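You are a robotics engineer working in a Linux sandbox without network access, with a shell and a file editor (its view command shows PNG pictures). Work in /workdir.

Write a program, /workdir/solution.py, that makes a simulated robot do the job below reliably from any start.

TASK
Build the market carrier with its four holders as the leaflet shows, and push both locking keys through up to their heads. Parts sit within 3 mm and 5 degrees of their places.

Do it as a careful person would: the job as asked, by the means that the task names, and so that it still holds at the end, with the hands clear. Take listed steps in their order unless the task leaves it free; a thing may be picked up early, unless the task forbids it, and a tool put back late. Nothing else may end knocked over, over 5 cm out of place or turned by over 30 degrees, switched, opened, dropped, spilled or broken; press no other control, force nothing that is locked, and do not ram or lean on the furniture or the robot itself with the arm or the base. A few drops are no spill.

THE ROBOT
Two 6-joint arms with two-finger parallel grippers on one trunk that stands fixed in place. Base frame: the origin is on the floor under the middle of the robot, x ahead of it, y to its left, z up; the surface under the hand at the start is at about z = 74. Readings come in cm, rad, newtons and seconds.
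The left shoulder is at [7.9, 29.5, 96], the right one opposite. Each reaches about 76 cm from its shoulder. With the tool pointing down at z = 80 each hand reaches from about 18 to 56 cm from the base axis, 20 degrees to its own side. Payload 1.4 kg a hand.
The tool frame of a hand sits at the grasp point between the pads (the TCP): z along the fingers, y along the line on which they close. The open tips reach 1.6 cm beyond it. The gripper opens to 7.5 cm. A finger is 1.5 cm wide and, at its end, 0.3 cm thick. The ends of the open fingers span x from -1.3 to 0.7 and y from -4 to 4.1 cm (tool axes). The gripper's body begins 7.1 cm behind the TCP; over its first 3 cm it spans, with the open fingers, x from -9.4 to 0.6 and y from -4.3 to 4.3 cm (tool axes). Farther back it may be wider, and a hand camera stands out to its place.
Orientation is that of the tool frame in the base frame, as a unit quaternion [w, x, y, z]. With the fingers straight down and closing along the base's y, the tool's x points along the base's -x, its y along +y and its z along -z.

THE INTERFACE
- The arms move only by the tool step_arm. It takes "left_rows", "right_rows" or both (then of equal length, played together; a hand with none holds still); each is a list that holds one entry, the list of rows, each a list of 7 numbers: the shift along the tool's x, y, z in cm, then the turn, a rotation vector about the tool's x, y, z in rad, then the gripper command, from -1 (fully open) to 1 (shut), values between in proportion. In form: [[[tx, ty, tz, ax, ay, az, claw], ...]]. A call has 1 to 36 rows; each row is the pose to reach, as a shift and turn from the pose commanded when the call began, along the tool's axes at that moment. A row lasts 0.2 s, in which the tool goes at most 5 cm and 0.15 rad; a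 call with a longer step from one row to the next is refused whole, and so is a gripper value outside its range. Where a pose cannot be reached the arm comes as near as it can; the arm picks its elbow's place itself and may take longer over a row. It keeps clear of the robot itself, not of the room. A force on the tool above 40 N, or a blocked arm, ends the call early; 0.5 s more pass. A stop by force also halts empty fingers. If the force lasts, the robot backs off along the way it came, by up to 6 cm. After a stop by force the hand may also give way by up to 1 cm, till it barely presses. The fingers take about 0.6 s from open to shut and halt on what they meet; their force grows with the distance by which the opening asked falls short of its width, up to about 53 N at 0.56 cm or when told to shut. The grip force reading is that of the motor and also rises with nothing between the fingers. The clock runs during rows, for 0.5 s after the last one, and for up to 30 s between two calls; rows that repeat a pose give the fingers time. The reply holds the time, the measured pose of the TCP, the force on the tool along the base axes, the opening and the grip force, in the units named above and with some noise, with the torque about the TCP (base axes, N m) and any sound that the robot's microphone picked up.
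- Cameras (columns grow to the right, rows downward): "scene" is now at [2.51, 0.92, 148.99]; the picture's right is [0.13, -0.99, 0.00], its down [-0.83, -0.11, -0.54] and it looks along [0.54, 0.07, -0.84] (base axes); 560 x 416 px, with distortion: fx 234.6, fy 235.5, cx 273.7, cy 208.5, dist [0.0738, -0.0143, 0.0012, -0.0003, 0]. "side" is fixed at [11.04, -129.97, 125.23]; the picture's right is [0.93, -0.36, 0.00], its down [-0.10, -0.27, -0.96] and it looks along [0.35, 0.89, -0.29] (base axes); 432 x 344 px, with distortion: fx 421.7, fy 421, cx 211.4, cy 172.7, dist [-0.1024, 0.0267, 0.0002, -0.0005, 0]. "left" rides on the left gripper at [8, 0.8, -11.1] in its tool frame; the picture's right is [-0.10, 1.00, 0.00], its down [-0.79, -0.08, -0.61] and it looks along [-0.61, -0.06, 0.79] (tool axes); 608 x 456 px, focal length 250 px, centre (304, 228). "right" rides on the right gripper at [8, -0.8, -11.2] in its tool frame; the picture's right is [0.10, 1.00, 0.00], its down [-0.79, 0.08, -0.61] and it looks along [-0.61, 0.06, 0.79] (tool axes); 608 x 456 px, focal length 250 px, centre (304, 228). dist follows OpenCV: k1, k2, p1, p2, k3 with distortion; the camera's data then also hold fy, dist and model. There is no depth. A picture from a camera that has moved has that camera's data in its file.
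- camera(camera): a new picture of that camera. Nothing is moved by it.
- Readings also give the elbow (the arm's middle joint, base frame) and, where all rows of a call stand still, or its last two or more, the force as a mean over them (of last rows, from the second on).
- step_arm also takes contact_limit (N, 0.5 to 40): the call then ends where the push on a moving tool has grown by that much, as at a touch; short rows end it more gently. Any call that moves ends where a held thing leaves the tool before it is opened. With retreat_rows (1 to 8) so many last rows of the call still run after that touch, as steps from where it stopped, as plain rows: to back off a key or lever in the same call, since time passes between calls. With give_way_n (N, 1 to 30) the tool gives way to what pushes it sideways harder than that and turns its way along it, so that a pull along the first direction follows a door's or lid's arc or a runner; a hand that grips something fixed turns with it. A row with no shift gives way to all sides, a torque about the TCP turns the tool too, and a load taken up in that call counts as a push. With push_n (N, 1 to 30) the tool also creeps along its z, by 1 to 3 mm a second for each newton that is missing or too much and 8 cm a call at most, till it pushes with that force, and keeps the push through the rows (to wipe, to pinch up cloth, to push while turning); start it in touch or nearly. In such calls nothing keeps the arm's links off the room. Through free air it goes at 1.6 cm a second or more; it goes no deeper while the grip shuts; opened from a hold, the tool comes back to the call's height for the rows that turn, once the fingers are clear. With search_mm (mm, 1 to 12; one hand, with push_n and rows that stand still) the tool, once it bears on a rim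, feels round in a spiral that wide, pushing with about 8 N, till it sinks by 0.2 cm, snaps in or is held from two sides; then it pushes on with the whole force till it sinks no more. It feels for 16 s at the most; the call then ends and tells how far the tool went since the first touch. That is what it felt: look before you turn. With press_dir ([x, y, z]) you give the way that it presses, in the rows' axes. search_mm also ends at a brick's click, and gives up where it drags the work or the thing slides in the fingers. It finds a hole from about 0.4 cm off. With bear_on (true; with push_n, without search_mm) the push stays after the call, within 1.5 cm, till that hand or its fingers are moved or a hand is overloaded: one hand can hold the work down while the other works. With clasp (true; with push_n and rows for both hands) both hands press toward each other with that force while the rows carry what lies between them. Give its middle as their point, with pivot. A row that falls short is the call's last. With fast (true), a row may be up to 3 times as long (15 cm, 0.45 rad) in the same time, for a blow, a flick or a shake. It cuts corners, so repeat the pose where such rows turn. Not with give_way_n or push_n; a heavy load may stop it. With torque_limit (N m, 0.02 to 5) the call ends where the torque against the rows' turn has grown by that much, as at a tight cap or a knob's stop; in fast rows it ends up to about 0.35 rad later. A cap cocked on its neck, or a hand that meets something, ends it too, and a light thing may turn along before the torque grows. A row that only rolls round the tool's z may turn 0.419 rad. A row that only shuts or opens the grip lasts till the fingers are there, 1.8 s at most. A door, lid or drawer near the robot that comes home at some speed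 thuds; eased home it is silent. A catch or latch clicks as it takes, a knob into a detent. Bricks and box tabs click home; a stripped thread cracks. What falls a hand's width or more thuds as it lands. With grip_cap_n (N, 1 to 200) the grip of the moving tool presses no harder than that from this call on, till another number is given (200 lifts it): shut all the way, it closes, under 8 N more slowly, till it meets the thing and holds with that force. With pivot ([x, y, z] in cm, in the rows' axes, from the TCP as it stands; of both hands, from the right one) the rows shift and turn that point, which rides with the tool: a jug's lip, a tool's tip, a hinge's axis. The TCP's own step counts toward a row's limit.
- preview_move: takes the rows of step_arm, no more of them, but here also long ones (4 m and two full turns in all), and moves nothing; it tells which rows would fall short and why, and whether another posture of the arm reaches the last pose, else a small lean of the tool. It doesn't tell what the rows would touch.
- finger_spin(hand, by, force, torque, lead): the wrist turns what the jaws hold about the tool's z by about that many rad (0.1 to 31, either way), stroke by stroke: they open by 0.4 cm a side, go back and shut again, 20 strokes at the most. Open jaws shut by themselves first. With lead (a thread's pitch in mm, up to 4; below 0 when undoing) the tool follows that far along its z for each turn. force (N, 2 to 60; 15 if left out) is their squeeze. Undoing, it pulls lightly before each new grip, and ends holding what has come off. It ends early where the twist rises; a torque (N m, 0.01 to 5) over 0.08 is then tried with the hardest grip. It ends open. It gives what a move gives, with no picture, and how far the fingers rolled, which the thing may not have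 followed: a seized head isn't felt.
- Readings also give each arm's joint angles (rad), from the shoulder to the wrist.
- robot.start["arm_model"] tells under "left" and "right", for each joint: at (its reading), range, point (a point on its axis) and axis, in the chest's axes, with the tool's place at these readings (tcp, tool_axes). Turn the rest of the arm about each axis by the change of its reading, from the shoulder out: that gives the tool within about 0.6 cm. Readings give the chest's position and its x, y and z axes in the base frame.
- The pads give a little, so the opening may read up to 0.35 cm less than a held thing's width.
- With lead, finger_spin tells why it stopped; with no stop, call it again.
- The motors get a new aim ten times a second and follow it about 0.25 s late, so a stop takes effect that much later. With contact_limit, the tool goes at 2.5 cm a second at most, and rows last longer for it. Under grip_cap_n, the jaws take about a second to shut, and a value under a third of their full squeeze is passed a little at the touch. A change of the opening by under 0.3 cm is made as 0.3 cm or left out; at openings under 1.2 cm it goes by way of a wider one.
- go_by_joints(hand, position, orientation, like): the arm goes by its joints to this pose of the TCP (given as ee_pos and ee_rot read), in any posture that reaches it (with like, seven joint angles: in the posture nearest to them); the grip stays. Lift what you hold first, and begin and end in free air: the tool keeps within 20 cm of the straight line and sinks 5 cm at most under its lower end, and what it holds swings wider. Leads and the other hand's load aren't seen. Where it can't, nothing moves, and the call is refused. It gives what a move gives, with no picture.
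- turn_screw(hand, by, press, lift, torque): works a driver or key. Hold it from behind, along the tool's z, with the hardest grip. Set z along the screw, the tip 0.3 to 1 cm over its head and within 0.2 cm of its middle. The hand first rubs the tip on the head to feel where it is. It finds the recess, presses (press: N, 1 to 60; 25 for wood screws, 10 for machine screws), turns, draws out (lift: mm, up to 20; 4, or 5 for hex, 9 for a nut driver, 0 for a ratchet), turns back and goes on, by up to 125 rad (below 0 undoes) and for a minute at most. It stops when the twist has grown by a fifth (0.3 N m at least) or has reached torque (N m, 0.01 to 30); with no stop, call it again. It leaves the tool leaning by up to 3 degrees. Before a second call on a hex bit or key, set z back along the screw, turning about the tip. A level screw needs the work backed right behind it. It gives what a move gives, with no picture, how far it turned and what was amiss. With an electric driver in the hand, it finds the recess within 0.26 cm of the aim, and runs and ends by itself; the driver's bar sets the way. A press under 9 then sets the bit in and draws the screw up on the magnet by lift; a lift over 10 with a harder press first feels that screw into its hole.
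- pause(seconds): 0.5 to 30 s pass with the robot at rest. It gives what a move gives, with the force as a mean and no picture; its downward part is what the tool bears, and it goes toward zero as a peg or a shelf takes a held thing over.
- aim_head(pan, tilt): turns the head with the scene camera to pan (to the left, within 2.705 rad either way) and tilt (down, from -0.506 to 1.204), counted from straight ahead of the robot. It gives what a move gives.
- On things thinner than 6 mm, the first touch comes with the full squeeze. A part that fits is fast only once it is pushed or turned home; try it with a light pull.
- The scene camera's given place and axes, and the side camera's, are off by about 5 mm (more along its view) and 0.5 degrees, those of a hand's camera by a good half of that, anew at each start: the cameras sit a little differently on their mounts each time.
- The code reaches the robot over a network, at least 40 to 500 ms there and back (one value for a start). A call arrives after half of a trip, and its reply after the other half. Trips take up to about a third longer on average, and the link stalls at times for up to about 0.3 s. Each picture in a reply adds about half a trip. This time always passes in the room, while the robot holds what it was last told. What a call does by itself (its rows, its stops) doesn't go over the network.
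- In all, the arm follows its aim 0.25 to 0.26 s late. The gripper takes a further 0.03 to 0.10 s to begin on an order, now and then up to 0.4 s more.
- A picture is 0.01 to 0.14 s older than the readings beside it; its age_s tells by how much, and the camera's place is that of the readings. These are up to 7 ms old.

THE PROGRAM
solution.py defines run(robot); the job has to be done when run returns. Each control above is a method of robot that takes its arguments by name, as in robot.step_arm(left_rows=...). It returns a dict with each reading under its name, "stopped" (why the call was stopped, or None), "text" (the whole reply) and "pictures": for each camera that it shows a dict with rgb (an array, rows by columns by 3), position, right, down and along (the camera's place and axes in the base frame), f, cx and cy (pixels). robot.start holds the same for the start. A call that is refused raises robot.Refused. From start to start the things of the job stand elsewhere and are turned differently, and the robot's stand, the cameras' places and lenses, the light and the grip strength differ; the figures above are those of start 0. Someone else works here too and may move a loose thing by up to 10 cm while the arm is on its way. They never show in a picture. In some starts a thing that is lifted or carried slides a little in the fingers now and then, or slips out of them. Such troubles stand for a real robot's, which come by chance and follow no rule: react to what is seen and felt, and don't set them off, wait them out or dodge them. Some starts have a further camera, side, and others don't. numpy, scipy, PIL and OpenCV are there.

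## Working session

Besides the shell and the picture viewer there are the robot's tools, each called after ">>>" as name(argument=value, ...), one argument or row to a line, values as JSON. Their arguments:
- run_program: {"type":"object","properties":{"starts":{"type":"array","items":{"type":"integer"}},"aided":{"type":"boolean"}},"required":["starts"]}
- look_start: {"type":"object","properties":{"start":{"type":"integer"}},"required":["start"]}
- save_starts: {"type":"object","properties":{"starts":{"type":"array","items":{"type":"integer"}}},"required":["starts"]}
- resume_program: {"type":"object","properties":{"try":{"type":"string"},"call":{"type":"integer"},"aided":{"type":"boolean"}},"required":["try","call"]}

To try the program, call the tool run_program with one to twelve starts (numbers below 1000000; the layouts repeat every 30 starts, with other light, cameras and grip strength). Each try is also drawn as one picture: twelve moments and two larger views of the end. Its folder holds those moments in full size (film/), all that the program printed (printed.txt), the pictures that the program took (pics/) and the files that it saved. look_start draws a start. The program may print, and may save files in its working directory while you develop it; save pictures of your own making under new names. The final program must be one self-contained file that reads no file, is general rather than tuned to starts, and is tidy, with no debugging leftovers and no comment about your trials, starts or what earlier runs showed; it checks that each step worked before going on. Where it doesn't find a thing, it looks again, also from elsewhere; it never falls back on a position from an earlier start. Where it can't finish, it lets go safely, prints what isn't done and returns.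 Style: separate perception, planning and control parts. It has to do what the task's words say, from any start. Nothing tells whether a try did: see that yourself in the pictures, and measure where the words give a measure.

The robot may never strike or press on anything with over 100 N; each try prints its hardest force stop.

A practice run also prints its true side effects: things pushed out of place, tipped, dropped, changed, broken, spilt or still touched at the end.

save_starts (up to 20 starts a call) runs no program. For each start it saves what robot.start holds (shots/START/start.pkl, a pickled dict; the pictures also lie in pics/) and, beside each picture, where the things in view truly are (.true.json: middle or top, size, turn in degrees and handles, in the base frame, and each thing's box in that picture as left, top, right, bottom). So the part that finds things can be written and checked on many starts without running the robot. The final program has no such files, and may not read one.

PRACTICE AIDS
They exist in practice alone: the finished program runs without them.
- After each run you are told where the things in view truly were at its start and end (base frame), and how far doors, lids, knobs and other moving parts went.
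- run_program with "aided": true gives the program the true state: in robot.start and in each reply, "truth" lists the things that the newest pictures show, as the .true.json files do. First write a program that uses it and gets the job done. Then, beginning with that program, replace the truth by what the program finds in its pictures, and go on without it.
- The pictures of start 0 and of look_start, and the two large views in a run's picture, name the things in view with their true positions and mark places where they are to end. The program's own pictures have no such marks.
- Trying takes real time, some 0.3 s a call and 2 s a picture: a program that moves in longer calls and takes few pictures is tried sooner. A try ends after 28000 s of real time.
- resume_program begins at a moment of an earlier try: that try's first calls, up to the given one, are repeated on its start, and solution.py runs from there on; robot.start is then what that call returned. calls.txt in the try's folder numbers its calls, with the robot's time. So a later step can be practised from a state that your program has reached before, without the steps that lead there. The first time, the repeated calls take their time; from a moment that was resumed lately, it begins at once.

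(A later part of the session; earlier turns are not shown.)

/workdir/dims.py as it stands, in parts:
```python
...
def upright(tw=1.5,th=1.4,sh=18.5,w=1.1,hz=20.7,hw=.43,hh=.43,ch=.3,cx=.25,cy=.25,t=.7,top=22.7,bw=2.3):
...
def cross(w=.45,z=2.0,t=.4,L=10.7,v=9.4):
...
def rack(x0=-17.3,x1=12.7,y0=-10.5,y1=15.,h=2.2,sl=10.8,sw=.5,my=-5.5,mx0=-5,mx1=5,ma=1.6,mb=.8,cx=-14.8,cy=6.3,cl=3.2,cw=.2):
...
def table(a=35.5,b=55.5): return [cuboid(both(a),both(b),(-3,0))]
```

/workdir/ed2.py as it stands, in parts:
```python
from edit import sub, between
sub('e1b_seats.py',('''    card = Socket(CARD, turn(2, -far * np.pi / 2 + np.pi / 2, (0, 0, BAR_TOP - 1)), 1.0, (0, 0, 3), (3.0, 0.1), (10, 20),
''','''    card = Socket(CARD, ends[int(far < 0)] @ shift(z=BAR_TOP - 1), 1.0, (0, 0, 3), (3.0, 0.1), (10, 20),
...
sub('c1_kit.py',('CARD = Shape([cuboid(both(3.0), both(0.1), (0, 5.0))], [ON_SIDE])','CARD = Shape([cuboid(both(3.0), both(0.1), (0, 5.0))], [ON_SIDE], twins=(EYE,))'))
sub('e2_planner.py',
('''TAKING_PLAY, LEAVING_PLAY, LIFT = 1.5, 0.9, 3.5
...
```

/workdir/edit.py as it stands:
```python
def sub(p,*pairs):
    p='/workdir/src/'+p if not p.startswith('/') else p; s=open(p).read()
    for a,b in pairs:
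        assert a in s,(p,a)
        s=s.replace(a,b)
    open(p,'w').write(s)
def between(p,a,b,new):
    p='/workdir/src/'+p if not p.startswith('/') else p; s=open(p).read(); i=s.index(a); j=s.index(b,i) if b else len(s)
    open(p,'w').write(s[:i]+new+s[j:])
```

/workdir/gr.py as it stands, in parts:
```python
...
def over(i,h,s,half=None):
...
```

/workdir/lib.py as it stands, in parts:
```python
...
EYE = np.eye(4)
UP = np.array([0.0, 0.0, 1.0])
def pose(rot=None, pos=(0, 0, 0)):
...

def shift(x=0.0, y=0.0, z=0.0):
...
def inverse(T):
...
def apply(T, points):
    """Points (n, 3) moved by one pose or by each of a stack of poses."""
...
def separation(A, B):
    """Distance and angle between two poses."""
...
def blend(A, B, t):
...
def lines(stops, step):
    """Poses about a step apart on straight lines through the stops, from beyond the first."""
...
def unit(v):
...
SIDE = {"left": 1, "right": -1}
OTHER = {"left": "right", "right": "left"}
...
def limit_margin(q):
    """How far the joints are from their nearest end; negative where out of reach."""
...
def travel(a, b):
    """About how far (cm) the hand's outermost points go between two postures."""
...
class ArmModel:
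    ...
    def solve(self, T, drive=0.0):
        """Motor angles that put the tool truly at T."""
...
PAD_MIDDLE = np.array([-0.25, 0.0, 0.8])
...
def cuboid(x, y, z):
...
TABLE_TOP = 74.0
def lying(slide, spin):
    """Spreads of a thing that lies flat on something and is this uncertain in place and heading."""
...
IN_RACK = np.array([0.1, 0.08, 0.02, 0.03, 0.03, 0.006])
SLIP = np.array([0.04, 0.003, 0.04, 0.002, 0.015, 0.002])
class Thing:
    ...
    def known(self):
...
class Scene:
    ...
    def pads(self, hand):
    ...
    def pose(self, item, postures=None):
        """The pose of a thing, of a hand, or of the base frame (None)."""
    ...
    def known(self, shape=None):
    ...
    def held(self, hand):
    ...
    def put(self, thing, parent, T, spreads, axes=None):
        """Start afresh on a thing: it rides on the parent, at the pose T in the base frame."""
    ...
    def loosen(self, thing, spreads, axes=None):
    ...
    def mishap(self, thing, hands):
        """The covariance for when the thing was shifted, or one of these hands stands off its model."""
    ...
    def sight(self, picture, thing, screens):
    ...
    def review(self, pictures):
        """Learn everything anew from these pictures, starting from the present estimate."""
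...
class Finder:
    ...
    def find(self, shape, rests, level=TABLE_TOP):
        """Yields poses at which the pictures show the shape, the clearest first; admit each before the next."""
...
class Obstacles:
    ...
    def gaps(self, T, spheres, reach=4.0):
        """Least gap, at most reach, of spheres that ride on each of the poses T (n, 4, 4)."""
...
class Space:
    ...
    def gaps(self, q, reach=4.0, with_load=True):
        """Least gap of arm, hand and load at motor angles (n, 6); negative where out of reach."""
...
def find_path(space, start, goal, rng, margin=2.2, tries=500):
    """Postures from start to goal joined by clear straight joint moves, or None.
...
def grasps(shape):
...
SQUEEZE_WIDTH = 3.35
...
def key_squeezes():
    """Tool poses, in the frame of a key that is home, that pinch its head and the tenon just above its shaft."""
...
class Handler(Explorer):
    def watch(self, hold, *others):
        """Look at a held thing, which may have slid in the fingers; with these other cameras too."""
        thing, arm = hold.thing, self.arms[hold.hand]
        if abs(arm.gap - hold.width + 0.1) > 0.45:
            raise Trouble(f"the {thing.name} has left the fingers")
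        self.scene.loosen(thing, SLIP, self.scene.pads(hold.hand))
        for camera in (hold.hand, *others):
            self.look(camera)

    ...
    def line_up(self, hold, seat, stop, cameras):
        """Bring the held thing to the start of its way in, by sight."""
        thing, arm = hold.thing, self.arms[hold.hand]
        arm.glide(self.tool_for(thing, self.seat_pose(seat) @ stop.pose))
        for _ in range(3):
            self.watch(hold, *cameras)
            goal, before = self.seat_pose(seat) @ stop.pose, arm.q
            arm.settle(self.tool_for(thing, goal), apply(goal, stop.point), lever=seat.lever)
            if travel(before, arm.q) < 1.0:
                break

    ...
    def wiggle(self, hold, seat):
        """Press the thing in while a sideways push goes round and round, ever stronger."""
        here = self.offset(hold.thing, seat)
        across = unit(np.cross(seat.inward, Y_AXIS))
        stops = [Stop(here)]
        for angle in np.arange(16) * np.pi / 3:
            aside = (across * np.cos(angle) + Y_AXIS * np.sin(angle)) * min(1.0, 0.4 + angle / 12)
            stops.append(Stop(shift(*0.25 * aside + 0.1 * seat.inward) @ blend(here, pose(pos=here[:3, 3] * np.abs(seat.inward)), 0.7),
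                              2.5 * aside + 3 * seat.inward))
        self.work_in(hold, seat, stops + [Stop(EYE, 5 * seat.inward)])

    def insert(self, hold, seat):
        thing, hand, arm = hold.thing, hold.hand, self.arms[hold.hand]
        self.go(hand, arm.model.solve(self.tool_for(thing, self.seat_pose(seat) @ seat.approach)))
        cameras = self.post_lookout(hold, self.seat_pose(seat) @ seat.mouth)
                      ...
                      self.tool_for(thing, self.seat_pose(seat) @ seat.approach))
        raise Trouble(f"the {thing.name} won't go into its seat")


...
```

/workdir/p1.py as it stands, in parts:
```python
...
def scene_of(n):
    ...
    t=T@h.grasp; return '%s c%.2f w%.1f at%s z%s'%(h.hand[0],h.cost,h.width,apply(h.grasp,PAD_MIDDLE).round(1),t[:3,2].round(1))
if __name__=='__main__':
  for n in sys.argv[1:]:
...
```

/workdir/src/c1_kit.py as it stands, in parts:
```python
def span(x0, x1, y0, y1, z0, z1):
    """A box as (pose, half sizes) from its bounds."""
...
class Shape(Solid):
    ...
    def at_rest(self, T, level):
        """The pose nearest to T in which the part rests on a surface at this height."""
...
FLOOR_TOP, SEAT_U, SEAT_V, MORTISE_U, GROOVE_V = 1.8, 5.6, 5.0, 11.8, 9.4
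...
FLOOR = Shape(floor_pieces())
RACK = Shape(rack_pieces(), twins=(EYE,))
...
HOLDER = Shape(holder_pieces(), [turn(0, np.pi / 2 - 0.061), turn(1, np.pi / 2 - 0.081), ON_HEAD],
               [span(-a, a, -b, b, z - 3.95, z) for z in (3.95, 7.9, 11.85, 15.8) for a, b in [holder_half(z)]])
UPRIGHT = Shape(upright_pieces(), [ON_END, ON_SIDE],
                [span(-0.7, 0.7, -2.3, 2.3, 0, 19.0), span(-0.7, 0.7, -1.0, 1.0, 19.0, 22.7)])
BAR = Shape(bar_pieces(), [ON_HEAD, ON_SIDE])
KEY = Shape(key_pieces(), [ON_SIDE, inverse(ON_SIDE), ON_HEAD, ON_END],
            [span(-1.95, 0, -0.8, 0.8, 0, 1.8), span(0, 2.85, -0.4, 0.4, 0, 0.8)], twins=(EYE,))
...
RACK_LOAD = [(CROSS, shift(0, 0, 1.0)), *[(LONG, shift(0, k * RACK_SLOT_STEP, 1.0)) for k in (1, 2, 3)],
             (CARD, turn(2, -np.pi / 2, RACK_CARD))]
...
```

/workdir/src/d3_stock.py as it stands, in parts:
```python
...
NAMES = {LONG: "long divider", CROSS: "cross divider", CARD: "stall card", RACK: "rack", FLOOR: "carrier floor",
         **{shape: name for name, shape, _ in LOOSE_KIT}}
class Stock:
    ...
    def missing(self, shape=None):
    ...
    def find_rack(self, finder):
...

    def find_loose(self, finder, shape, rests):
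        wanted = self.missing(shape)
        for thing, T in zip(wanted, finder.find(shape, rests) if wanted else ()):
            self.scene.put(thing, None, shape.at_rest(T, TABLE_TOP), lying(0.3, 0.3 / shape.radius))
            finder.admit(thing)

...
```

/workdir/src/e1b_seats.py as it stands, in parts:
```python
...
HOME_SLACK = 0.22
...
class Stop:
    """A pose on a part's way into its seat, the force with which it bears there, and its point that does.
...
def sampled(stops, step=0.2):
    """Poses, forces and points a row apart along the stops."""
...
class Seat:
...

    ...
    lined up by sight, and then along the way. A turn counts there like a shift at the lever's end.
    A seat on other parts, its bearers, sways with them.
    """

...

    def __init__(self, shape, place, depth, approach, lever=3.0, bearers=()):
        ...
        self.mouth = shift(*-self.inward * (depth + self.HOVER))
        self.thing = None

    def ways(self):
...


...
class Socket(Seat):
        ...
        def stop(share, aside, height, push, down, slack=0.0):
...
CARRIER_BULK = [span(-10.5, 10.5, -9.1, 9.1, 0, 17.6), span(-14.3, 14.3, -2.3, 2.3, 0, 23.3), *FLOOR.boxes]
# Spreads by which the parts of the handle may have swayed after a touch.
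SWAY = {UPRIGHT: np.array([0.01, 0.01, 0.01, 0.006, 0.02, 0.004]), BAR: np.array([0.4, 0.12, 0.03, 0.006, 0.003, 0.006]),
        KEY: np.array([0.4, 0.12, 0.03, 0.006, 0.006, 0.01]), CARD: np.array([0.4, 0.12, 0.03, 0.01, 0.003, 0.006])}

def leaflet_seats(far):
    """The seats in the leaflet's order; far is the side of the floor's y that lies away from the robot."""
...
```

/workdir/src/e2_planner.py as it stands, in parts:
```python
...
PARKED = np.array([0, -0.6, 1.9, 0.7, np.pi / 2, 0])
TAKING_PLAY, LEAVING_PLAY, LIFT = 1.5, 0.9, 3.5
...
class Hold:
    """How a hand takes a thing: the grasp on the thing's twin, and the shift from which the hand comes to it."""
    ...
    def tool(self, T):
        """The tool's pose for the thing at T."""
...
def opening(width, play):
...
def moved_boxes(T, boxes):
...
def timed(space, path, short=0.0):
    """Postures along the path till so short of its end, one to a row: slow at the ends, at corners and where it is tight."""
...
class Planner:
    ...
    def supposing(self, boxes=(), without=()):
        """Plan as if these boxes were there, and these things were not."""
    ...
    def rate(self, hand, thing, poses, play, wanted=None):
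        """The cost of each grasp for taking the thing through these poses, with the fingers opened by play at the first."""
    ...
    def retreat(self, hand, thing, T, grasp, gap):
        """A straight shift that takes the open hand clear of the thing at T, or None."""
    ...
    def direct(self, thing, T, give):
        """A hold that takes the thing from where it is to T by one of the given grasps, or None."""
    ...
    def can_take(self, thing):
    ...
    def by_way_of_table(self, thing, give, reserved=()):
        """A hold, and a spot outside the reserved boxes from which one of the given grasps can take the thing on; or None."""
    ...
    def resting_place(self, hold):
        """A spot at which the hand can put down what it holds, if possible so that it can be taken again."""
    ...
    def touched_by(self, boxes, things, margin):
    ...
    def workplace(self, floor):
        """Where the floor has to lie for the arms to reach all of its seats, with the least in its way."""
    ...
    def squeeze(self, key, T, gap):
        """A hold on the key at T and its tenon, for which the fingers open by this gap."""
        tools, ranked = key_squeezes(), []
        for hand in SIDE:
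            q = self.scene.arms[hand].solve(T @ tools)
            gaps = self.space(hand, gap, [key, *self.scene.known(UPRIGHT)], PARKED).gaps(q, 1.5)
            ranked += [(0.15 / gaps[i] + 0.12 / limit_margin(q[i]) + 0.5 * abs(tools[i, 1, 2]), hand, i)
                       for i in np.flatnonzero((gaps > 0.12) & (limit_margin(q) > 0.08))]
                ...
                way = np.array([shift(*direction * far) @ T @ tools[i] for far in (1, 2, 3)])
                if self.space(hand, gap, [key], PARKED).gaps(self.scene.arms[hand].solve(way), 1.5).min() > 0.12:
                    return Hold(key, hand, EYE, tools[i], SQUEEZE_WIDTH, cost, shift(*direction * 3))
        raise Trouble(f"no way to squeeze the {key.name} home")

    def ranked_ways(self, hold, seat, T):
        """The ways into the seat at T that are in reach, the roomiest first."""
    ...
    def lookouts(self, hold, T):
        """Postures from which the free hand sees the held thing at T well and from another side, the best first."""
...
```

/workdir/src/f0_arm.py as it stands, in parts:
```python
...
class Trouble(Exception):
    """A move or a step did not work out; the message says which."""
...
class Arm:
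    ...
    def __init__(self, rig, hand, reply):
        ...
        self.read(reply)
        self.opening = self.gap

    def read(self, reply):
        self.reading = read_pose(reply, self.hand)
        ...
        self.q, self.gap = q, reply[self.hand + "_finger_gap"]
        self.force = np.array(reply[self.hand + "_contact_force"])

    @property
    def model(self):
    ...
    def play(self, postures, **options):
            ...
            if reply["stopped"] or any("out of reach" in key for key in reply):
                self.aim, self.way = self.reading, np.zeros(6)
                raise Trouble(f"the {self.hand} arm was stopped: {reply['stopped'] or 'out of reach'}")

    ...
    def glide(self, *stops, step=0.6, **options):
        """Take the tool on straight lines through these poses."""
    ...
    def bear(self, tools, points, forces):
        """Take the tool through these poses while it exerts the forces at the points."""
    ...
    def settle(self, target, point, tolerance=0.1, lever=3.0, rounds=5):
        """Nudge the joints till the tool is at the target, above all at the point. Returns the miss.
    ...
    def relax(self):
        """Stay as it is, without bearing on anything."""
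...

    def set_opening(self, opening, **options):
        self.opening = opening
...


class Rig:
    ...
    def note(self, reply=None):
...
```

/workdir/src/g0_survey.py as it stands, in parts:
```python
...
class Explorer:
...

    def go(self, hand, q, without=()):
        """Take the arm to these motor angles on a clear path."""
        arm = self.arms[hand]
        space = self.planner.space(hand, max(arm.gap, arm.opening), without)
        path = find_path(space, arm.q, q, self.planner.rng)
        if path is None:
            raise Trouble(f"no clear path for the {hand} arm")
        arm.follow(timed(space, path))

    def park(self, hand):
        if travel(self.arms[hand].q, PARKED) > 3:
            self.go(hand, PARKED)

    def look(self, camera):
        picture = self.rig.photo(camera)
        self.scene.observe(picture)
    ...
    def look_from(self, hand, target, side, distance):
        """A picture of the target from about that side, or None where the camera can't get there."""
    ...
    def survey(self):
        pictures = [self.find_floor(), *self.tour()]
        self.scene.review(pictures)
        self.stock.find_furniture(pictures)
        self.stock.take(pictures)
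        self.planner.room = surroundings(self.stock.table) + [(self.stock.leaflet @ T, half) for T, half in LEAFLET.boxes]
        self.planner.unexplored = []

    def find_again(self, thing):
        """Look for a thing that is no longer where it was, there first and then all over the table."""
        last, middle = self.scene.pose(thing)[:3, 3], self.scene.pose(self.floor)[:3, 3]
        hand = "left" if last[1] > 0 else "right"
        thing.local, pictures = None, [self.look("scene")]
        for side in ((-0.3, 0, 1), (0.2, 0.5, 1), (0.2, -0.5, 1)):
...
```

```bash
cd /workdir && cat > ed3.py <<'EOF'
from edit import sub, between
sub('e2_planner.py',
('''self.space(hand, gap, [key, *self.scene.known(UPRIGHT)], PARKED).gaps(q, 1.5)
''','''space.gaps(q, 1.5)
'''),
('''            q = self.scene.arms[hand].solve(T @ tools)
''','''            space = spaces[hand]
            q = space.model.solve(T @ tools)
'''),
('''        tools, ranked = key_squeezes(), []
''','''        tools, ranked = key_squeezes(), []
        spaces = {hand: self.space(hand, gap, [key], PARKED) for hand in SIDE}
'''),
('''                if self.space(hand, gap, [key], PARKED).gaps(self.scene.arms[hand].solve(way), 1.5).min() > 0.12:
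                    return Hold(key, hand, EYE, tools[i], SQUEEZE_WIDTH, cost, shift(*direction * 3))
''','''                if spaces[hand].gaps(spaces[hand].model.solve(way), 1.5).min() > 0.12:
                    return Hold(key, hand, inverse(self.scene.pose(key)) @ T, tools[i], SQUEEZE_WIDTH, cost, shift(*direction * 3))
'''),
('''"""A hold on the key at T and its tenon, for which the fingers open by this gap."""''',
 '''"""A hold on a started key and its tenon, as on a key that is home at T, with the fingers open by this gap."""'''))
sub('d3_stock.py',
('''    def find_loose(self, finder, shape, rests):
        wanted = self.missing(shape)
        for thing, T in zip(wanted, finder.find(shape, rests) if wanted else ()):
            self.scene.put(thing, None, shape.at_rest(T, TABLE_TOP), lying(0.3, 0.3 / shape.radius))
''','''    def find_loose(self, finder, shape, rests, level=TABLE_TOP):
        wanted = self.missing(shape)
        for thing, T in zip(wanted, finder.find(shape, rests, level) if wanted else ()):
            self.scene.put(thing, None, shape.at_rest(T, level), lying(0.3, 0.3 / shape.radius))
'''),
('''            self.scene.review(pictures)
''','''            self.scene.review(pictures)

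    def search(self, pictures):
        """Find what is missing, however it lies, on the table or on the carrier's floor."""
        finder = self.finder(pictures)
        if not self.rack.known:
            self.find_rack(finder)
        for level, shape in itertools.product((TABLE_TOP, TABLE_TOP + FLOOR_TOP), NAMES):
            if shape not in (RACK, FLOOR) and (self.rack.known or shape not in dict(RACK_LOAD)):
                self.find_loose(finder, shape, shape.rests, level)
'''))
sub('f0_arm.py',
('''        self.opening = self.gap

''','''        self.opening, self.was_stopped = self.gap, False

'''),
('''                self.aim, self.way = self.reading, np.zeros(6)
''','''                self.aim, self.way, self.was_stopped = self.reading, np.zeros(6), True
'''),
('''    def set_opening(self, opening, **options):''','''    def renew_aim(self):
        """A stop leaves the robot's commanded pose unknown; set it outright. The hand has to be in free air."""
        x, y, z, w = Rotation.from_matrix(self.reading[:3, :3]).as_quat()
        with contextlib.suppress(self.rig.robot.Refused):
            aim, like = self.reading, self.readings
            self.rig.note(self.rig.robot.go_by_joints(hand=self.hand, position=aim[:3, 3].tolist(), orientation=[w, x, y, z], like=like))
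            self.aim, self.way, self.was_stopped = aim, np.zeros(6), False

    def set_opening(self, opening, **options):'''),
('''        self.force = np.array(reply[self.hand + "_contact_force"])
''','''        self.force = np.array(reply[self.hand + "_contact_force"])
        self.readings = list(reply[self.hand + "_joint angles"])
'''))
sub('g0_survey.py',
('''    def go(self, hand, q, without=()):
        """Take the arm to these motor angles on a clear path."""
        arm = self.arms[hand]
        space = self.planner.space(hand, max(arm.gap, arm.opening), without)
''','''    def go(self, hand, q, short=0.0):
        """Take the arm on a clear path to these motor angles, or till so short of them."""
        arm = self.arms[hand]
        space = self.planner.space(hand, max(arm.gap, arm.opening))
'''),
('''        path = find_path(space, arm.q, q, self.planner.rng)
''','''        path = find_path(space, arm.q, q, self.planner.rng) if limit_margin(q) > 0 else None
'''),
('''timed(space, path))
''','''timed(space, path, short))
'''),
('''        if travel(self.arms[hand].q, PARKED) > 3:
            self.go(hand, PARKED)
''','''        arm = self.arms[hand]
        if travel(arm.q, PARKED) > 5:
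            self.go(hand, PARKED)
        if arm.was_stopped:
            arm.renew_aim()

    def park_both(self):
        """Either arm may stand in the other's way."""
        with contextlib.suppress(Trouble):
            self.park("left")
        self.park("right")
        self.park("left")
'''),
('''        for hand in SIDE:
            self.park(hand)
        for pan''','''        self.park_both()
        for pan'''))
between('g0_survey.py','    def find_again(self, thing):',None,'''    def search(self, places):
        """Look at one place after the other, each from several sides, till no part is missing."""
        overview = self.look("scene")
        for x, y in places:
            if not self.stock.missing():
                return
            hand = "left" if y > 0 else "right"
            self.park(OTHER[hand])
            pictures = [self.look_from(hand, (x, y, TABLE_TOP), side, 36) for side in ((-0.3, 0, 1), (0.2, 0.5, 1), (0.2, -0.5, 1))]
            self.stock.search([overview] + [picture for picture in pictures if picture is not None])

    def search_table(self):
        if self.stock.missing():
            with self.planner.supposing([span(14, 110, -70, 70, 60, TABLE_TOP + HOLDER.high[2])]):
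                self.park_both()
                self.search(self.stock.table + (x, y) for y in (40, 20, 0, -20, -40) for x in (-24, -4, 12))
        if self.stock.missing():
            raise Trouble(f"a {self.stock.missing()[0].name} can't be found")

    def find_again(self, thing):
        """Look for a thing that is not where it was. The floor and the rack take along what is on them."""
        if thing.shape in (FLOOR, RACK) or thing.parent is self.stock.rack:
            base = thing.parent or thing
            for camera in ("scene", *SIDE):
                self.scene.loosen(base, lying(4.0, 0.2))
                if base in self.look(camera).fits:
                    break
            hand = next((hand for hand in SIDE if self.scene.held(hand) is None))
            self.scene.loosen(base, lying(0.5, 0.03))
            picture = self.look_from(hand, self.scene.pose(base)[:3, 3], (-0.4, 0, 1), 38)
            thing.missed = 0
            if thing is base or picture is None or thing not in picture.misses:
                return
        x, y, _ = apply(self.scene.pose(thing), thing.shape.middle)
        thing.local = None
        with self.planner.supposing([span(x - 14, x + 14, y - 14, y + 14, 60, TABLE_TOP + 15 * (thing.shape is HOLDER))]):
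            self.search([(x, y)])
        self.search_table()
''')
EOF
python3 ed3.py
cat > src/g1_handling.py <<'EOF'
# ======================================================================================
# The job: taking parts and setting them down
# ======================================================================================

IN_HAND = np.array([0.15, 0.03, 0.15, 0.02, 0.03, 0.02])
STAND_OFF = 12.0


class Handler(Explorer):
    """Handles one thing at a time; hold tells how, for as long as it is in a hand."""

    hold = None

    def tool_for(self, thing, T):
        return T @ inverse(thing.local)

    def fingers_hold(self, hold):
        return abs(self.arms[hold.hand].gap - hold.width + 0.13) < 0.45

    def watch(self, hold, *others):
        """Look at a held thing, which may have slid in the fingers; with these other cameras too."""
        thing = hold.thing
        for spreads in (SLIP, 25 * SLIP):
            if not self.fingers_hold(hold):
                raise Trouble(f"the {thing.name} has left the fingers")
            self.scene.loosen(thing, spreads, self.scene.pads(hold.hand))
            pictures = [self.look(camera) for camera in (hold.hand, *others)]
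            if any(thing in p.fits for p in pictures) or not any(thing in p.misses for p in pictures):
                return pictures
        raise Trouble(f"the {thing.name} can't be seen in the fingers")

    def reach(self, hold, gap):
        """Bring the hand round the thing by sight, with the fingers open by this gap."""
        thing, hand, arm = hold.thing, hold.hand, self.arms[hold.hand]

        def target(away=EYE):
            return away @ hold.tool(self.scene.pose(thing))

        self.park_both()
        arm.opening = gap
        for short in (STAND_OFF, 0.0):
            self.go(hand, arm.model.solve(target(hold.coming)), short)
            if thing.parent is None:
                self.scene.loosen(thing, lying(0.2, 0.2 / thing.shape.radius))
            if thing in self.look(hand).misses and (thing.missed or not short):
                self.find_again(thing)
                raise Trouble(f"the {thing.name} was not where it had been")
        for away, rounds in ((hold.coming, 3), (EYE, 2)):
            arm.glide(target(away))
            arm.settle(target(away), apply(target(away), PAD_MIDDLE), 0.15, rounds=rounds)

    def draw_off(self, hold, gap, way=None):
        """Open the fingers and take them clear of the thing."""
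        arm = self.arms[hold.hand]
        arm.set_opening(gap)
        arm.glide((hold.coming if way is None else way) @ arm.tool())

    def grip(self, hold):
        gap = opening(hold.width, TAKING_PLAY)
        self.reach(hold, gap)
        self.arms[hold.hand].set_opening(0)
        if not self.fingers_hold(hold):
            self.draw_off(hold, gap)
            self.scene.loosen(hold.thing, lying(0.5, 0.5 / hold.thing.shape.radius))
            raise Trouble(f"the fingers missed the {hold.thing.name}")

    def pick(self, hold):
        thing, arm = hold.thing, self.arms[hold.hand]
        by_its_hole = thing.shape is KEY and thing.parent is self.floor
        self.grip(hold)
        self.scene.put(thing, hold.hand, arm.tool() @ inverse(hold.grasp), IN_HAND, self.scene.pads(hold.hand))
        self.hold = hold
        if by_its_hole:
            arm.glide(self.tool_for(thing, self.scene.pose(thing) @ shift(-3)), step=0.3)
        arm.glide(shift(z=LIFT) @ arm.tool())
        self.watch(hold)

    def carry(self, hold, target):
        """Bring the held thing to the pose that target() gives, with a look on the way."""
        for short in (STAND_OFF, 0.0):
            self.go(hold.hand, self.arms[hold.hand].model.solve(self.tool_for(hold.thing, target())), short)
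            if self.floor in self.watch(hold)[0].misses and self.floor in self.look("scene").misses:
                self.find_again(self.floor)

    def let_go(self, hold, parent, T, spreads):
        """Leave the held thing, which stays at about T."""
        thing, gap = hold.thing, opening(hold.width, LEAVING_PLAY)
        way = self.planner.retreat(hold.hand, thing, self.scene.pose(thing), inverse(thing.local), gap)
        self.arms[hold.hand].relax()
        self.scene.put(thing, parent, T, spreads, T)
        self.hold = None
        self.draw_off(hold, gap, way)

    def set_down(self, hold, spot):
        thing, arm = hold.thing, self.arms[hold.hand]
        self.carry(hold, lambda: shift(z=LIFT) @ spot)
        above = self.tool_for(thing, shift(z=0.5) @ spot)
        arm.glide(above)
        arm.settle(above, spot[:3, 3], 0.1, thing.shape.radius, 3)
        arm.glide(shift(z=-0.7) @ above, step=0.3)
        self.let_go(hold, None, spot, np.full(6, 0.02) + lying(0.2, 0.03))
        if thing in self.look(hold.hand).misses:
            self.find_again(thing)

    def slide_floor(self, goal):
        """Pinch the floor between a socket and its edge, and draw it over the table."""
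        floor, here = self.floor, self.scene.pose(self.floor)
        costs = {hand: self.planner.rate(hand, floor, blend(here, goal, np.linspace(0, 1, 4)), TAKING_PLAY)[None] for hand in SIDE}
        hold = self.planner.hold(floor, costs, [goal])
        if hold is None:
            raise Trouble("no way to draw the carrier floor nearer")
        self.grip(hold)
        arm, way = self.arms[hold.hand], goal @ inverse(here)
        start = arm.tool()
        tools = lines([start, way @ start], 0.5)
        try:
            arm.bear(tools, tools[:, :3, 3], np.outer(np.minimum(np.arange(len(tools)), 3), unit(way[:3, 3])))
        finally:
            arm.relax()
            self.scene.put(floor, None, FLOOR.at_rest(arm.tool() @ inverse(start) @ self.scene.pose(floor), TABLE_TOP), lying(0.3, 0.03))
            self.draw_off(hold, opening(hold.width, TAKING_PLAY))
        if floor not in self.look(hold.hand).fits:
            self.find_again(floor)
EOF
cat > src/g2_fitting.py <<'EOF'
# ======================================================================================
# The job: fitting a part into its seat
# ======================================================================================

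SEATED = np.array([0.04, 0.04, 0.03, 0.008, 0.008, 0.008])


class Fitter(Handler):
    seats = ()

    def planned_pose(self, seat):
        return self.scene.pose(self.floor) @ seat.place

    def seat_pose(self, seat):
        """The seat as it has swayed with its bearers."""
        T, sways = self.planned_pose(seat), []
        for bearer in seat.bearers:
            planned = self.planned_pose(bearer)
            point = np.clip(apply(inverse(planned), T[:3, 3]), bearer.shape.low, bearer.shape.high)
            sways.append(apply(self.scene.pose(bearer.thing), point) - apply(planned, point))
        return shift(*np.mean(sways, 0)) @ T if sways else T

    def expect_sway(self):
        """The handle yields to the lightest touch, and stands up again by itself."""
        for seat in self.seats:
            if seat.thing and seat.shape in SWAY:
                T = self.planned_pose(seat) @ shift(*-seat.inward * seat.short)
                self.scene.put(seat.thing, self.floor, T, SWAY[seat.shape], T)

    def offset(self, thing, seat):
        return inverse(self.seat_pose(seat)) @ self.scene.pose(thing)

    def short_of(self, thing, seat, goal=EYE):
        """How far the thing's outermost corner is short of a pose in its seat; infinite where it is beside that."""
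        offset, corners = self.offset(thing, seat), cuboid(*np.c_[thing.shape.low, thing.shape.high][:2], [0])
        if np.linalg.norm(np.cross(offset[:3, 3] - goal[:3, 3], seat.inward)) > 0.5:
            return np.inf
        return ((apply(goal, corners) - apply(offset, corners)) @ seat.inward).max()

    def post_lookout(self, hold, T):
        """Bring the free hand's camera to where it sees the held thing at T. Returns the camera that now does."""
        hand = OTHER[hold.hand]
        self.arms[hand].opening = 0
        for q in self.planner.lookouts(hold, T)[:3]:
            with contextlib.suppress(Trouble):
                self.go(hand, q)
                return hand
        return "scene"

    def line_up(self, hold, seat, stop, lookout):
        """Bring the held thing to the start of its way in, by sight."""
        thing, arm = hold.thing, self.arms[hold.hand]
        arm.glide(self.tool_for(thing, self.seat_pose(seat) @ stop.pose))
        for _ in range(3):
            self.watch(hold, lookout)
            goal, before = self.seat_pose(seat) @ stop.pose, arm.q
            arm.settle(self.tool_for(thing, goal), apply(goal, stop.point), lever=seat.lever)
            if travel(before, arm.q) < 1.0:
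                break

    def work_in(self, hold, seat, stops, lookout):
        """Take the held thing along the stops. Returns whether it got to the last."""
        poses, forces, points = sampled(stops)
        T = self.seat_pose(seat)
        self.arms[hold.hand].bear(self.tool_for(hold.thing, T @ poses), [apply(T @ P, p) for P, p in zip(poses, points)],
                                  forces @ T[:3, :3].T)
        self.scene.loosen(self.floor, lying(0.05, 0.004))
        self.scene.loosen(hold.thing, SLIP, self.scene.pads(hold.hand))
        self.expect_sway()
        self.watch(hold, lookout)
        return self.short_of(hold.thing, seat, stops[-1].pose) < stops[-1].slack

    def wiggle(self, hold, seat, lookout):
        """Press the thing in while a sideways push goes round and round, ever stronger."""
        here = self.offset(hold.thing, seat)
        stops = [Stop(here)]
        for angle in np.arange(16) * np.pi / 3:
            aside = np.array([np.cos(angle), np.sin(angle), 0]) * min(1.0, 0.4 + angle / 12)
            stops.append(Stop(shift(*0.25 * aside - 0.1 * UP) @ blend(here, shift(z=here[2, 3]), 0.7), 2.5 * aside - 3 * UP))
        return self.work_in(hold, seat, stops + [Stop(EYE, -5 * UP, slack=HOME_SLACK)], lookout)

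    def go_in(self, hold, seat, way, lookout):
        self.line_up(hold, seat, way[0], lookout)
        checks = [0] + [i for i, stop in enumerate(way) if stop.slack]
        if all(self.work_in(hold, seat, way[first:last + 1], lookout) for first, last in zip(checks, checks[1:])):
            return True
        return not seat.bearers and any(self.wiggle(hold, seat, lookout) for _ in range(2))

    def draw_out(self, hold, seat):
        """Take the held thing straight back till it is clear of the seat, however that has swayed."""
        thing, arm, T = hold.thing, self.arms[hold.hand], self.planned_pose(seat)
        arm.relax()
        inward, here = T[:3, :3] @ seat.inward, self.scene.pose(thing)
        way = (here[:3, 3] - T[:3, 3]) @ inward + seat.depth + (1.7 if seat.shape is KEY else 1.2)
        arm.glide(self.tool_for(thing, shift(*-inward * way) @ here), step=0.3)
        self.expect_sway()

    def leave_in(self, hold, seat, lookout):
        """Set the handle upright if it has swayed, let go, and see that the thing has stayed."""
        thing, arm = hold.thing, self.arms[hold.hand]
        short = max(self.short_of(thing, seat), 0) if seat.shape is KEY else 0.0
        T = self.planned_pose(seat) @ shift(*-seat.inward * short)
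        if seat.bearers:
            arm.relax()
            arm.glide(shift(*(T - self.scene.pose(thing))[:2, 3]) @ arm.tool(), step=0.2)
        self.let_go(hold, self.floor, T, SEATED)
        seat.thing, seat.short = thing, short
        self.expect_sway()
        self.check(seat, [self.look(camera) for camera in (hold.hand, lookout)])

    def check(self, seat, pictures):
        """Empty the seat again unless the pictures show its part in it."""
        thing = seat.thing
        seen = any(thing in p.fits for p in pictures)
        short = self.short_of(thing, seat) if seen or not any(thing in p.misses for p in pictures) else np.inf
        if short > (seat.depth - 0.25 if seat.shape is KEY else 0.3):
            seat.thing, seat.short = None, 0.0
            if not seen:
                self.find_again(thing)
            raise Trouble(f"the {thing.name} has not stayed in its seat")
        if seat.shape is KEY:
            seat.short = max(short, 0)

    def insert(self, hold, seat):
        thing, arm = hold.thing, self.arms[hold.hand]
        self.carry(hold, lambda: self.seat_pose(seat) @ seat.approach)
        lookout = self.post_lookout(hold, self.seat_pose(seat) @ seat.mouth)
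        self.watch(hold, lookout)
        ways = self.planner.ranked_ways(hold, seat, self.seat_pose(seat))
        for way in itertools.islice(itertools.cycle(ways), 10 if seat.bearers else 4):
            try:
                done = self.go_in(hold, seat, way, lookout)
            except Trouble:
                self.draw_out(hold, seat)
                raise
            if done:
                return self.leave_in(hold, seat, lookout)
            self.draw_out(hold, seat)
        arm.glide(self.tool_for(thing, self.seat_pose(seat) @ seat.approach))
        raise Trouble(f"the {thing.name} won't go into its seat")

    def squeeze_home(self, seat):
        """Press a started key home between two fingers, one on its head and one behind the tenon."""
        gap, T = opening(SQUEEZE_WIDTH + seat.short, TAKING_PLAY), self.seat_pose(seat)
        hold = self.planner.squeeze(seat.thing, T @ shift(-seat.short / 2), gap)
        self.reach(hold, gap)
        arm = self.arms[hold.hand]
        start = arm.tool()
        try:
            for share in (0.4, 0.7, 1.0):
                arm.opening = gap + share * (SQUEEZE_WIDTH - 0.5 - gap)
                arm.glide(shift(*T[:3, 0] * share * seat.short / 2) @ start, step=0.15)
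            arm.set_opening(0)
            seat.short = np.clip(arm.gap + 0.15 - SQUEEZE_WIDTH, 0, seat.short)
        finally:
            self.draw_off(hold, opening(max(arm.gap, SQUEEZE_WIDTH), TAKING_PLAY))
            self.expect_sway()
        self.check(seat, [self.look(hold.hand)])
EOF
git rm -q src/g2_job.py 2>/dev/null; rm -f src/g2_job.py
cat > src/g3_job.py <<'EOF'
# ======================================================================================
# The job: the whole carrier
# ======================================================================================

class Builder(Fitter):
    def loose(self, shape=None):
        """The parts that are still to be fitted."""
        fitted = [seat.thing for seat in self.seats]
        return [t for t in self.scene.known(shape) if t not in fitted and t.shape not in (FLOOR, RACK)]

    def giving(self, thing, seat, T):
        return {hand: self.planner.giving(hand, thing, seat, T) for hand in SIDE}

    def move_aside(self, thing, floor, reserved):
        """Put a thing outside the reserved boxes, ready for its seat on the floor at this pose. Returns whether it could."""
        seat = next(seat for seat in self.seats if seat.shape is thing.shape and seat.thing is None)
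        with self.planner.supposing(without=self.loose()):
            give = {hand: np.minimum(costs, 8) for hand, costs in self.giving(thing, seat, floor @ seat.place).items()}
        plan = self.planner.by_way_of_table(thing, give, [*reserved, *moved_boxes(floor, CARRIER_BULK)])
        if plan:
            self.pick(plan[0])
            self.set_down(*plan)
        return plan is not None

    def make_room(self, place, works, wanted=None):
        """Move one of the things near the place whose absence lets works() come true."""
        near = sorted((t for t in self.loose() if t.parent is None and t is not wanted),
                      key=lambda t: np.linalg.norm((apply(self.scene.pose(t), t.shape.middle) - place)[:2]) - t.shape.high[2] / 2)
        for count in range(1, 7):
            with self.planner.supposing(without=near[:count]):
                if works():
                    break
        else:
            return False
        keep_clear = [(shift(*place), np.array([12.0, 12.0, 3.0]))]
        return any(self.move_aside(thing, self.scene.pose(self.floor), keep_clear) for thing in near[:count][::-1])

    def set_out(self):
        """One step toward having the floor within reach, and the last parts where the carrier won't hem them in."""
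        planner, goal = self.planner, self.planner.workplace(self.floor)
        slide = separation(self.scene.pose(self.floor), goal)[0] > 0.1
        track = planner.track(self.floor, goal)
        on_table = [t for t in self.loose() if t.parent is None]
        in_way = planner.touched_by(track, on_table, 1.5) if slide else []
        with planner.supposing(moved_boxes(goal, CARRIER_BULK), [self.floor, *self.loose()]):
            hemmed = [t for t in on_table if t.shape in (UPRIGHT, BAR, KEY) and t not in in_way and not planner.can_take(t)]
        if any(self.move_aside(thing, goal, track) for thing in in_way + hemmed):
            return False
        if in_way and self.make_room(self.scene.pose(in_way[0])[:3, 3], lambda: planner.can_take(in_way[0]), in_way[0]):
            return False
        if slide:
            self.slide_floor(goal)
        return not slide

    def fill(self, seat):
        """One step toward having the seat filled. Returns whether it is."""
        if seat.thing is not None:
            if seat.short > HOME_SLACK / 2:
                self.squeeze_home(seat)
            return seat.short < HOME_SLACK
        planner, T, things = self.planner, self.seat_pose(seat), self.loose(seat.shape)
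        things = [t for t in things if t.parent is self.floor] or things
        give = self.giving(things[0], seat, T)
        hold = min(filter(None, (planner.direct(thing, T, give) for thing in things)), key=lambda h: h.cost, default=None)
        if hold is not None:
            try:
                self.pick(hold)
                self.insert(hold, seat)
            except Trouble:
                planner.shunned[hold.hand].append(self.arms[hold.hand].tool())
                raise
            return False
        if min(costs.min() for costs in give.values()) == np.inf:
            if self.make_room(T[:3, 3], lambda: min(costs.min() for costs in self.giving(things[0], seat, T).values()) < np.inf):
                return False
            raise Trouble(f"the {things[0].name}'s seat is out of reach")
        for thing in things:
            plan = planner.by_way_of_table(thing, give)
            if plan:
                self.pick(plan[0])
                self.set_down(*plan)
                return False
        if any(self.make_room(self.scene.pose(t)[:3, 3], lambda: planner.can_take(t), t) for t in things):
            return False
        raise Trouble(f"no way to take a {things[0].name}")

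    def recover(self):
        """After a mishap: free the hands, and find what is not where it was."""
        hold = self.hold
        if hold is not None and self.fingers_hold(hold) and hold.thing not in self.look(hold.hand).misses:
            self.park(OTHER[hold.hand])
            self.set_down(hold, self.planner.resting_place(hold))
        elif hold is not None:
            self.scene.put(hold.thing, None, hold.thing.shape.at_rest(self.scene.pose(hold.thing), TABLE_TOP), lying(3, 1))
            self.hold = None
            self.find_again(hold.thing)
        self.park_both()
        self.look("scene")
        for thing in (self.floor, *self.loose()):
            if thing.missed:
                self.find_again(thing)
        self.search_table()

    def persist(self, step, *arguments):
        """Repeat a step till it tells that it is done, recovering from each mishap."""
        mishaps, trouble = 0, None
        for _ in range(25):
            try:
                if trouble:
                    self.recover()
                trouble = None
                if step(*arguments):
                    return
            except Trouble as error:
                print("Mishap:", error)
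                mishaps, trouble = mishaps + 1, error
                if mishaps > 6:
                    raise
        raise Trouble("the work makes no headway")

    def misplaced(self):
        """Look the carrier over. Returns the seats whose parts are not in place."""
        self.expect_sway()
        top = apply(self.scene.pose(self.floor), (0, 0, 15))
        for hand, side in SIDE.items():
            self.park_both()
            for way in ((-0.8, 0.3 * side, 0.7), (-0.1, 0.5 * side, 1)):
                self.look_from(hand, top, way, 28)
        out = []
        for seat in self.seats:
            offset = inverse(self.planned_pose(seat)) @ self.scene.pose(seat.thing)
            off = np.linalg.norm(apply(offset, seat.shape.middle) - seat.shape.middle)
            out += [seat] if off > 0.27 or separation(EYE, offset)[1] > 0.07 or seat.thing.missed else []
        return out

    def straighten(self, seat):
        """Take hold of the bar and set the handle upright."""
        bar, here = seat.thing, self.scene.pose(seat.thing)
        with self.planner.supposing(without=[]):
            costs = {hand: (self.planner.rate(hand, bar, [here], TAKING_PLAY) + grasps(BAR).costs)[None] for hand in SIDE}
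        hold = self.planner.hold(bar, costs, [])
        if hold is None:
            raise Trouble("no way to take hold of the handle")
        self.grip(hold)
        arm = self.arms[hold.hand]
        goal = hold.tool(self.planned_pose(seat))
        arm.glide(goal, step=0.2)
        arm.settle(goal, goal[:3, 3])
        self.draw_off(hold, opening(hold.width, TAKING_PLAY))

    def finish(self):
        """One step toward having every part in place. Returns whether all are."""
        wrong = self.misplaced()
        for seat in wrong:
            if seat.shape is BAR:
                self.straighten(seat)
            elif seat.shape is KEY:
                self.check(seat, [])
                self.fill(seat)
            else:
                continue
            return False
        for seat in wrong:
            print(f"Not in place: a {NAMES[seat.shape]}")
        return True

    def build(self):
        self.survey()
        self.search_table()
        self.seats = leaflet_seats(np.sign(self.scene.pose(self.floor)[0, 1]))
        self.persist(self.set_out)
        for seat in self.seats:
            self.persist(self.fill, seat)
        self.persist(self.finish)

    def stand_clear(self):
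        """Put down what is held, and take both hands away."""
        with contextlib.suppress(Trouble):
            if self.hold is not None and self.fingers_hold(self.hold):
                self.set_down(self.hold, self.planner.resting_place(self.hold))
        with contextlib.suppress(Trouble):
            self.park_both()


def run(robot):
    builder = Builder(robot)
    try:
        builder.build()
    except Trouble as trouble:
        left = [NAMES[seat.shape] for seat in builder.seats if seat.thing is None or seat.short > HOME_SLACK]
        print(f"Not finished: {trouble}. Still to be fitted: {', '.join(left) if builder.seats else 'all parts'}.")
    builder.stand_clear()
EOF
python3 - <<'EOF'
from edit import sub
sub('e1b_seats.py',('''        self.thing = None
''','''        self.thing, self.short = None, 0.0
'''),('''    A seat on other parts, its bearers, sways with them.
''','''    A seat on other parts, its bearers, sways with them. Thing is the part in it, and short how far from home.
'''),('BAR: np.array([0.4,','BAR: np.array([0.55,'),('KEY: np.array([0.4,','KEY: np.array([0.55,'),('CARD: np.array([0.4,','CARD: np.array([0.55,'),('0.006, 0.02, 0.004])','0.006, 0.027, 0.004])'))
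EOF
python3 cat.py && python3 -c "import lib"
```

```text
(no output)
```

```bash
cd /workdir && cat > p4.py <<'EOF'
# planning-only walk through the whole job
from p1 import *
class Fake(Builder):
    def __init__(s,n):
        s.scene,s.stock,s.planner=scene_of(n); s.floor=s.stock.floor; s.t0=time.time()
        for t in s.stock.racked: T=s.scene.pose(t); s.scene.put(t,s.stock.rack,T,IN_RACK)
        s.seats=leaflet_seats(np.sign(s.scene.pose(s.floor)[0,1])); s.out=[]
    def say(s,*a): s.out.append(' '.join(map(str,a))+(' (%.0fs)'%(time.time()-s.t0) if time.time()-s.t0>8 else '')); s.t0=time.time()
    def pick(s,h): pass
    def set_down(s,h,spot): s.say('MOVE',h.thing.name.split()[-1],s.scene.pose(h.thing)[:2,3].round(),'>',spot[:2,3].round(),'up%.0f'%spot[2,2],h.hand[0],'w%.1f c%.1f'%(h.width,h.cost)); s.scene.put(h.thing,None,spot,SEATED)
    def insert(s,h,seat):
        s.say(h.thing.name.split()[-1][:3]+'%s%.1f'%(h.hand[0],h.cost)); s.scene.put(h.thing,s.floor,s.seat_pose(seat),SEATED); seat.thing=h.thing
        if seat.shape is KEY: seat.short=2.2
    def squeeze_home(s,seat):
        h=s.planner.squeeze(seat.thing,s.seat_pose(seat)@shift(-1.1),opening(3.35+2.2,1.5)); s.say('sq%s%.1f'%(h.hand[0],h.cost)); seat.short=0
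    def slide_floor(s,goal):
        here=s.scene.pose(s.floor)
        costs={hand:s.planner.rate(hand,s.floor,blend(here,goal,np.linspace(0,1,4)),TAKING_PLAY)[None] for hand in SIDE}
        h=s.planner.hold(s.floor,costs,[goal]); s.say('SLIDE',goal[:2,3].round(),h and '%s%.1f'%(h.hand[0],h.cost)); s.scene.put(s.floor,None,goal,SEATED)
if __name__=='__main__':
  for n in sys.argv[1:]:
    x=Fake(int(n)); print(n,x.scene.pose(x.floor)[:2,3].round(),end=' ')
    try:
        for _ in range(12):
            if x.set_out(): break
        for seat in x.seats:
            for _ in range(6):
                if x.fill(seat): break
    except Trouble as e: x.say('TROUBLE',e)
    print('; '.join(x.out),flush=True)
EOF
(time python3 p4.py 0 2 3 9) > v/o1.txt 2>&1 & (time python3 p4.py 12 14 20 26) > v/o2.txt 2>&1; wait; cat v/o1.txt v/o2.txt
```

```text
0 [59. -3.] MOVE key [ 36. -15.] > [ 36. -25.] up1 r w1.6 c3.6; MOVE key [35.  4.] > [ 34. -49.] up1 r w1.6 c3.2; MOVE holder [49. 18.] > [45. 16.] up1 l w0.7 c1.2; MOVE holder [45. 16.] > [46. 16.] up1 l w0.7 c1.2; MOVE holder [46. 16.] > [49. 18.] up1 l w0.7 c1.3; MOVE holder [49. 18.] > [51. 20.] up1 l w0.7 c1.3; MOVE block [35. 13.] > [35. 14.] up1 r w4.4 c12.8; MOVE bar [42. -5.] > [57. 42.] up1 l w3.4 c16.0; SLIDE [47. -6.] r0.3; blor1.5; blol1.7; blol1.6; blol1.8; divr0.9; divr0.6; divr0.6; divr0.9; holl0.7; holl0.5; holl0.5; MOVE holder [73. 37.] > [58. 30.] up1 l w0.7 c1.7; holl0.4; uprr1.1; uprr1.0; barl1.8; keyr1.8; sql0.7; TROUBLE no way to take a locking key
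2 [41.  8.] blol1.7; blol1.6; blol2.5; MOVE holder [48. 42.] > [49. 44.] up1 l w0.7 c1.3; MOVE holder [49. 44.] > [25. 44.] up1 l w0.7 c1.3; blol1.9; divl0.8; divr0.7; divr0.7; divr1.1; holl0.5; holl0.5; holl0.5; holl0.6; uprr1.8; uprr1.0; barl1.8; TROUBLE no way to take a locking key
3 [52.  1.] MOVE upright [ 44. -16.] > [ 27. -27.] up0 r w1.4 c1.8; MOVE key [28. 17.] > [28. 22.] up1 l w1.6 c14.0; MOVE holder [47. 27.] > [43. 28.] up1 l w0.7 c1.4; MOVE holder [43. 28.] > [43. 22.] up1 l w0.7 c1.3; MOVE holder [43. 22.] > [48. 21.] up1 l w0.7 c1.4; MOVE holder [48. 21.] > [45. 23.] up1 l w0.7 c1.3; MOVE holder [45. 23.] > [43. 27.] up1 l w0.7 c1.3; MOVE bar [37.  3.] > [28. -1.] up1 l w3.4 c4.5; SLIDE [45. -0.] r0.3; blol1.7; blol1.5; blol1.6; MOVE holder [45. 41.] > [31. 34.] up1 l w0.7 c1.4; blol1.6; divr0.9; divr0.6; divr0.6; divr0.9; holl0.5; holl0.5; holl0.5; holl0.5; uprr1.2; uprr1.2; barr2.2; MOVE key [28. 22.] > [32. 23.] up1 l w1.6 c3.9; keyr1.7; sql0.6; TROUBLE no way to take a locking key
9 [52.  8.] MOVE bar [36.  6.] > [ 49. -45.] up1 r w3.4 c5.9; MOVE key [29.  3.] > [27.  1.] up1 l w1.6 c3.3; SLIDE [45.  6.] l0.3; blol1.6; blol1.3; blol1.5; blol1.9; divl1.6; divr0.6; divr0.6; divr1.0; holl0.5; holl0.5; holl0.4; holl0.5; uprl1.3; uprr1.0; barr1.7; keyl1.8; sql0.6; keyl2.1; sqr0.7; carr0.9

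real	0m37.751s
user	0m37.238s
sys	0m0.335s
12 [45.  6.] blol1.6; blol1.2; blol1.2; blol2.2; divl0.8; divr0.7; divr0.7; divr1.0; holl0.5; holl0.5; holl0.4; holl0.6; uprr1.4; uprr1.0; barl2.6; keyl2.0; sql0.6; TROUBLE no way to take a locking key
14 [56. -4.] MOVE bar [41. -4.] > [51. 44.] up1 l w3.4 c14.1; MOVE key [ 35. -10.] > [ 33. -44.] up1 r w1.6 c3.1; SLIDE [45. -2.] r0.3; blol1.7; blol1.6; blol1.6; MOVE holder [52. 19.] > [38. 32.] up1 l w0.7 c1.3; MOVE holder [72. 26.] > [39. 20.] up1 l w0.7 c1.7; blol1.7; divr0.7; divr0.6; divr0.6; divr0.9; holr0.6; holl0.5; holl0.4; TROUBLE no way to take a holder
20 [56.  7.] MOVE bar [40.  7.] > [ 48. -42.] up1 r w3.4 c3.8; MOVE key [35. 11.] > [ 34. -30.] up1 r w1.6 c3.3; SLIDE [45.  4.] l0.3; blol1.6; blol1.2; blol1.6; MOVE holder [66. 29.] > [39. 39.] up1 l w0.7 c1.4; blol2.3; divr0.9; divr0.6; divr0.6; divr0.9; holl0.5; holl0.5; holl0.4; MOVE holder [66. 49.] > [49. 36.] up1 l w0.7 c1.2; holl0.5; uprr1.3; uprr0.9; barr1.6; keyr2.2; sql0.6; keyr1.8; sqr0.7; carr0.9
26 [46.  3.] blol1.6; blol1.7; MOVE holder [42. 31.] > [54. 49.] up1 l w0.7 c1.2; blol1.1; blol1.6; divr0.9; divr0.7; divr0.7; divr1.0; holl0.5; holl0.5; holl0.5; holl0.6; uprr1.3; uprr0.9; barl2.6; keyl2.2; sql0.6; MOVE key [ 25. -12.] > [23. 29.] up1 l w1.6 c4.1; keyr1.8; sqr0.7; carl0.9

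real	0m20.283s
user	0m19.703s
sys	0m0.331s
```

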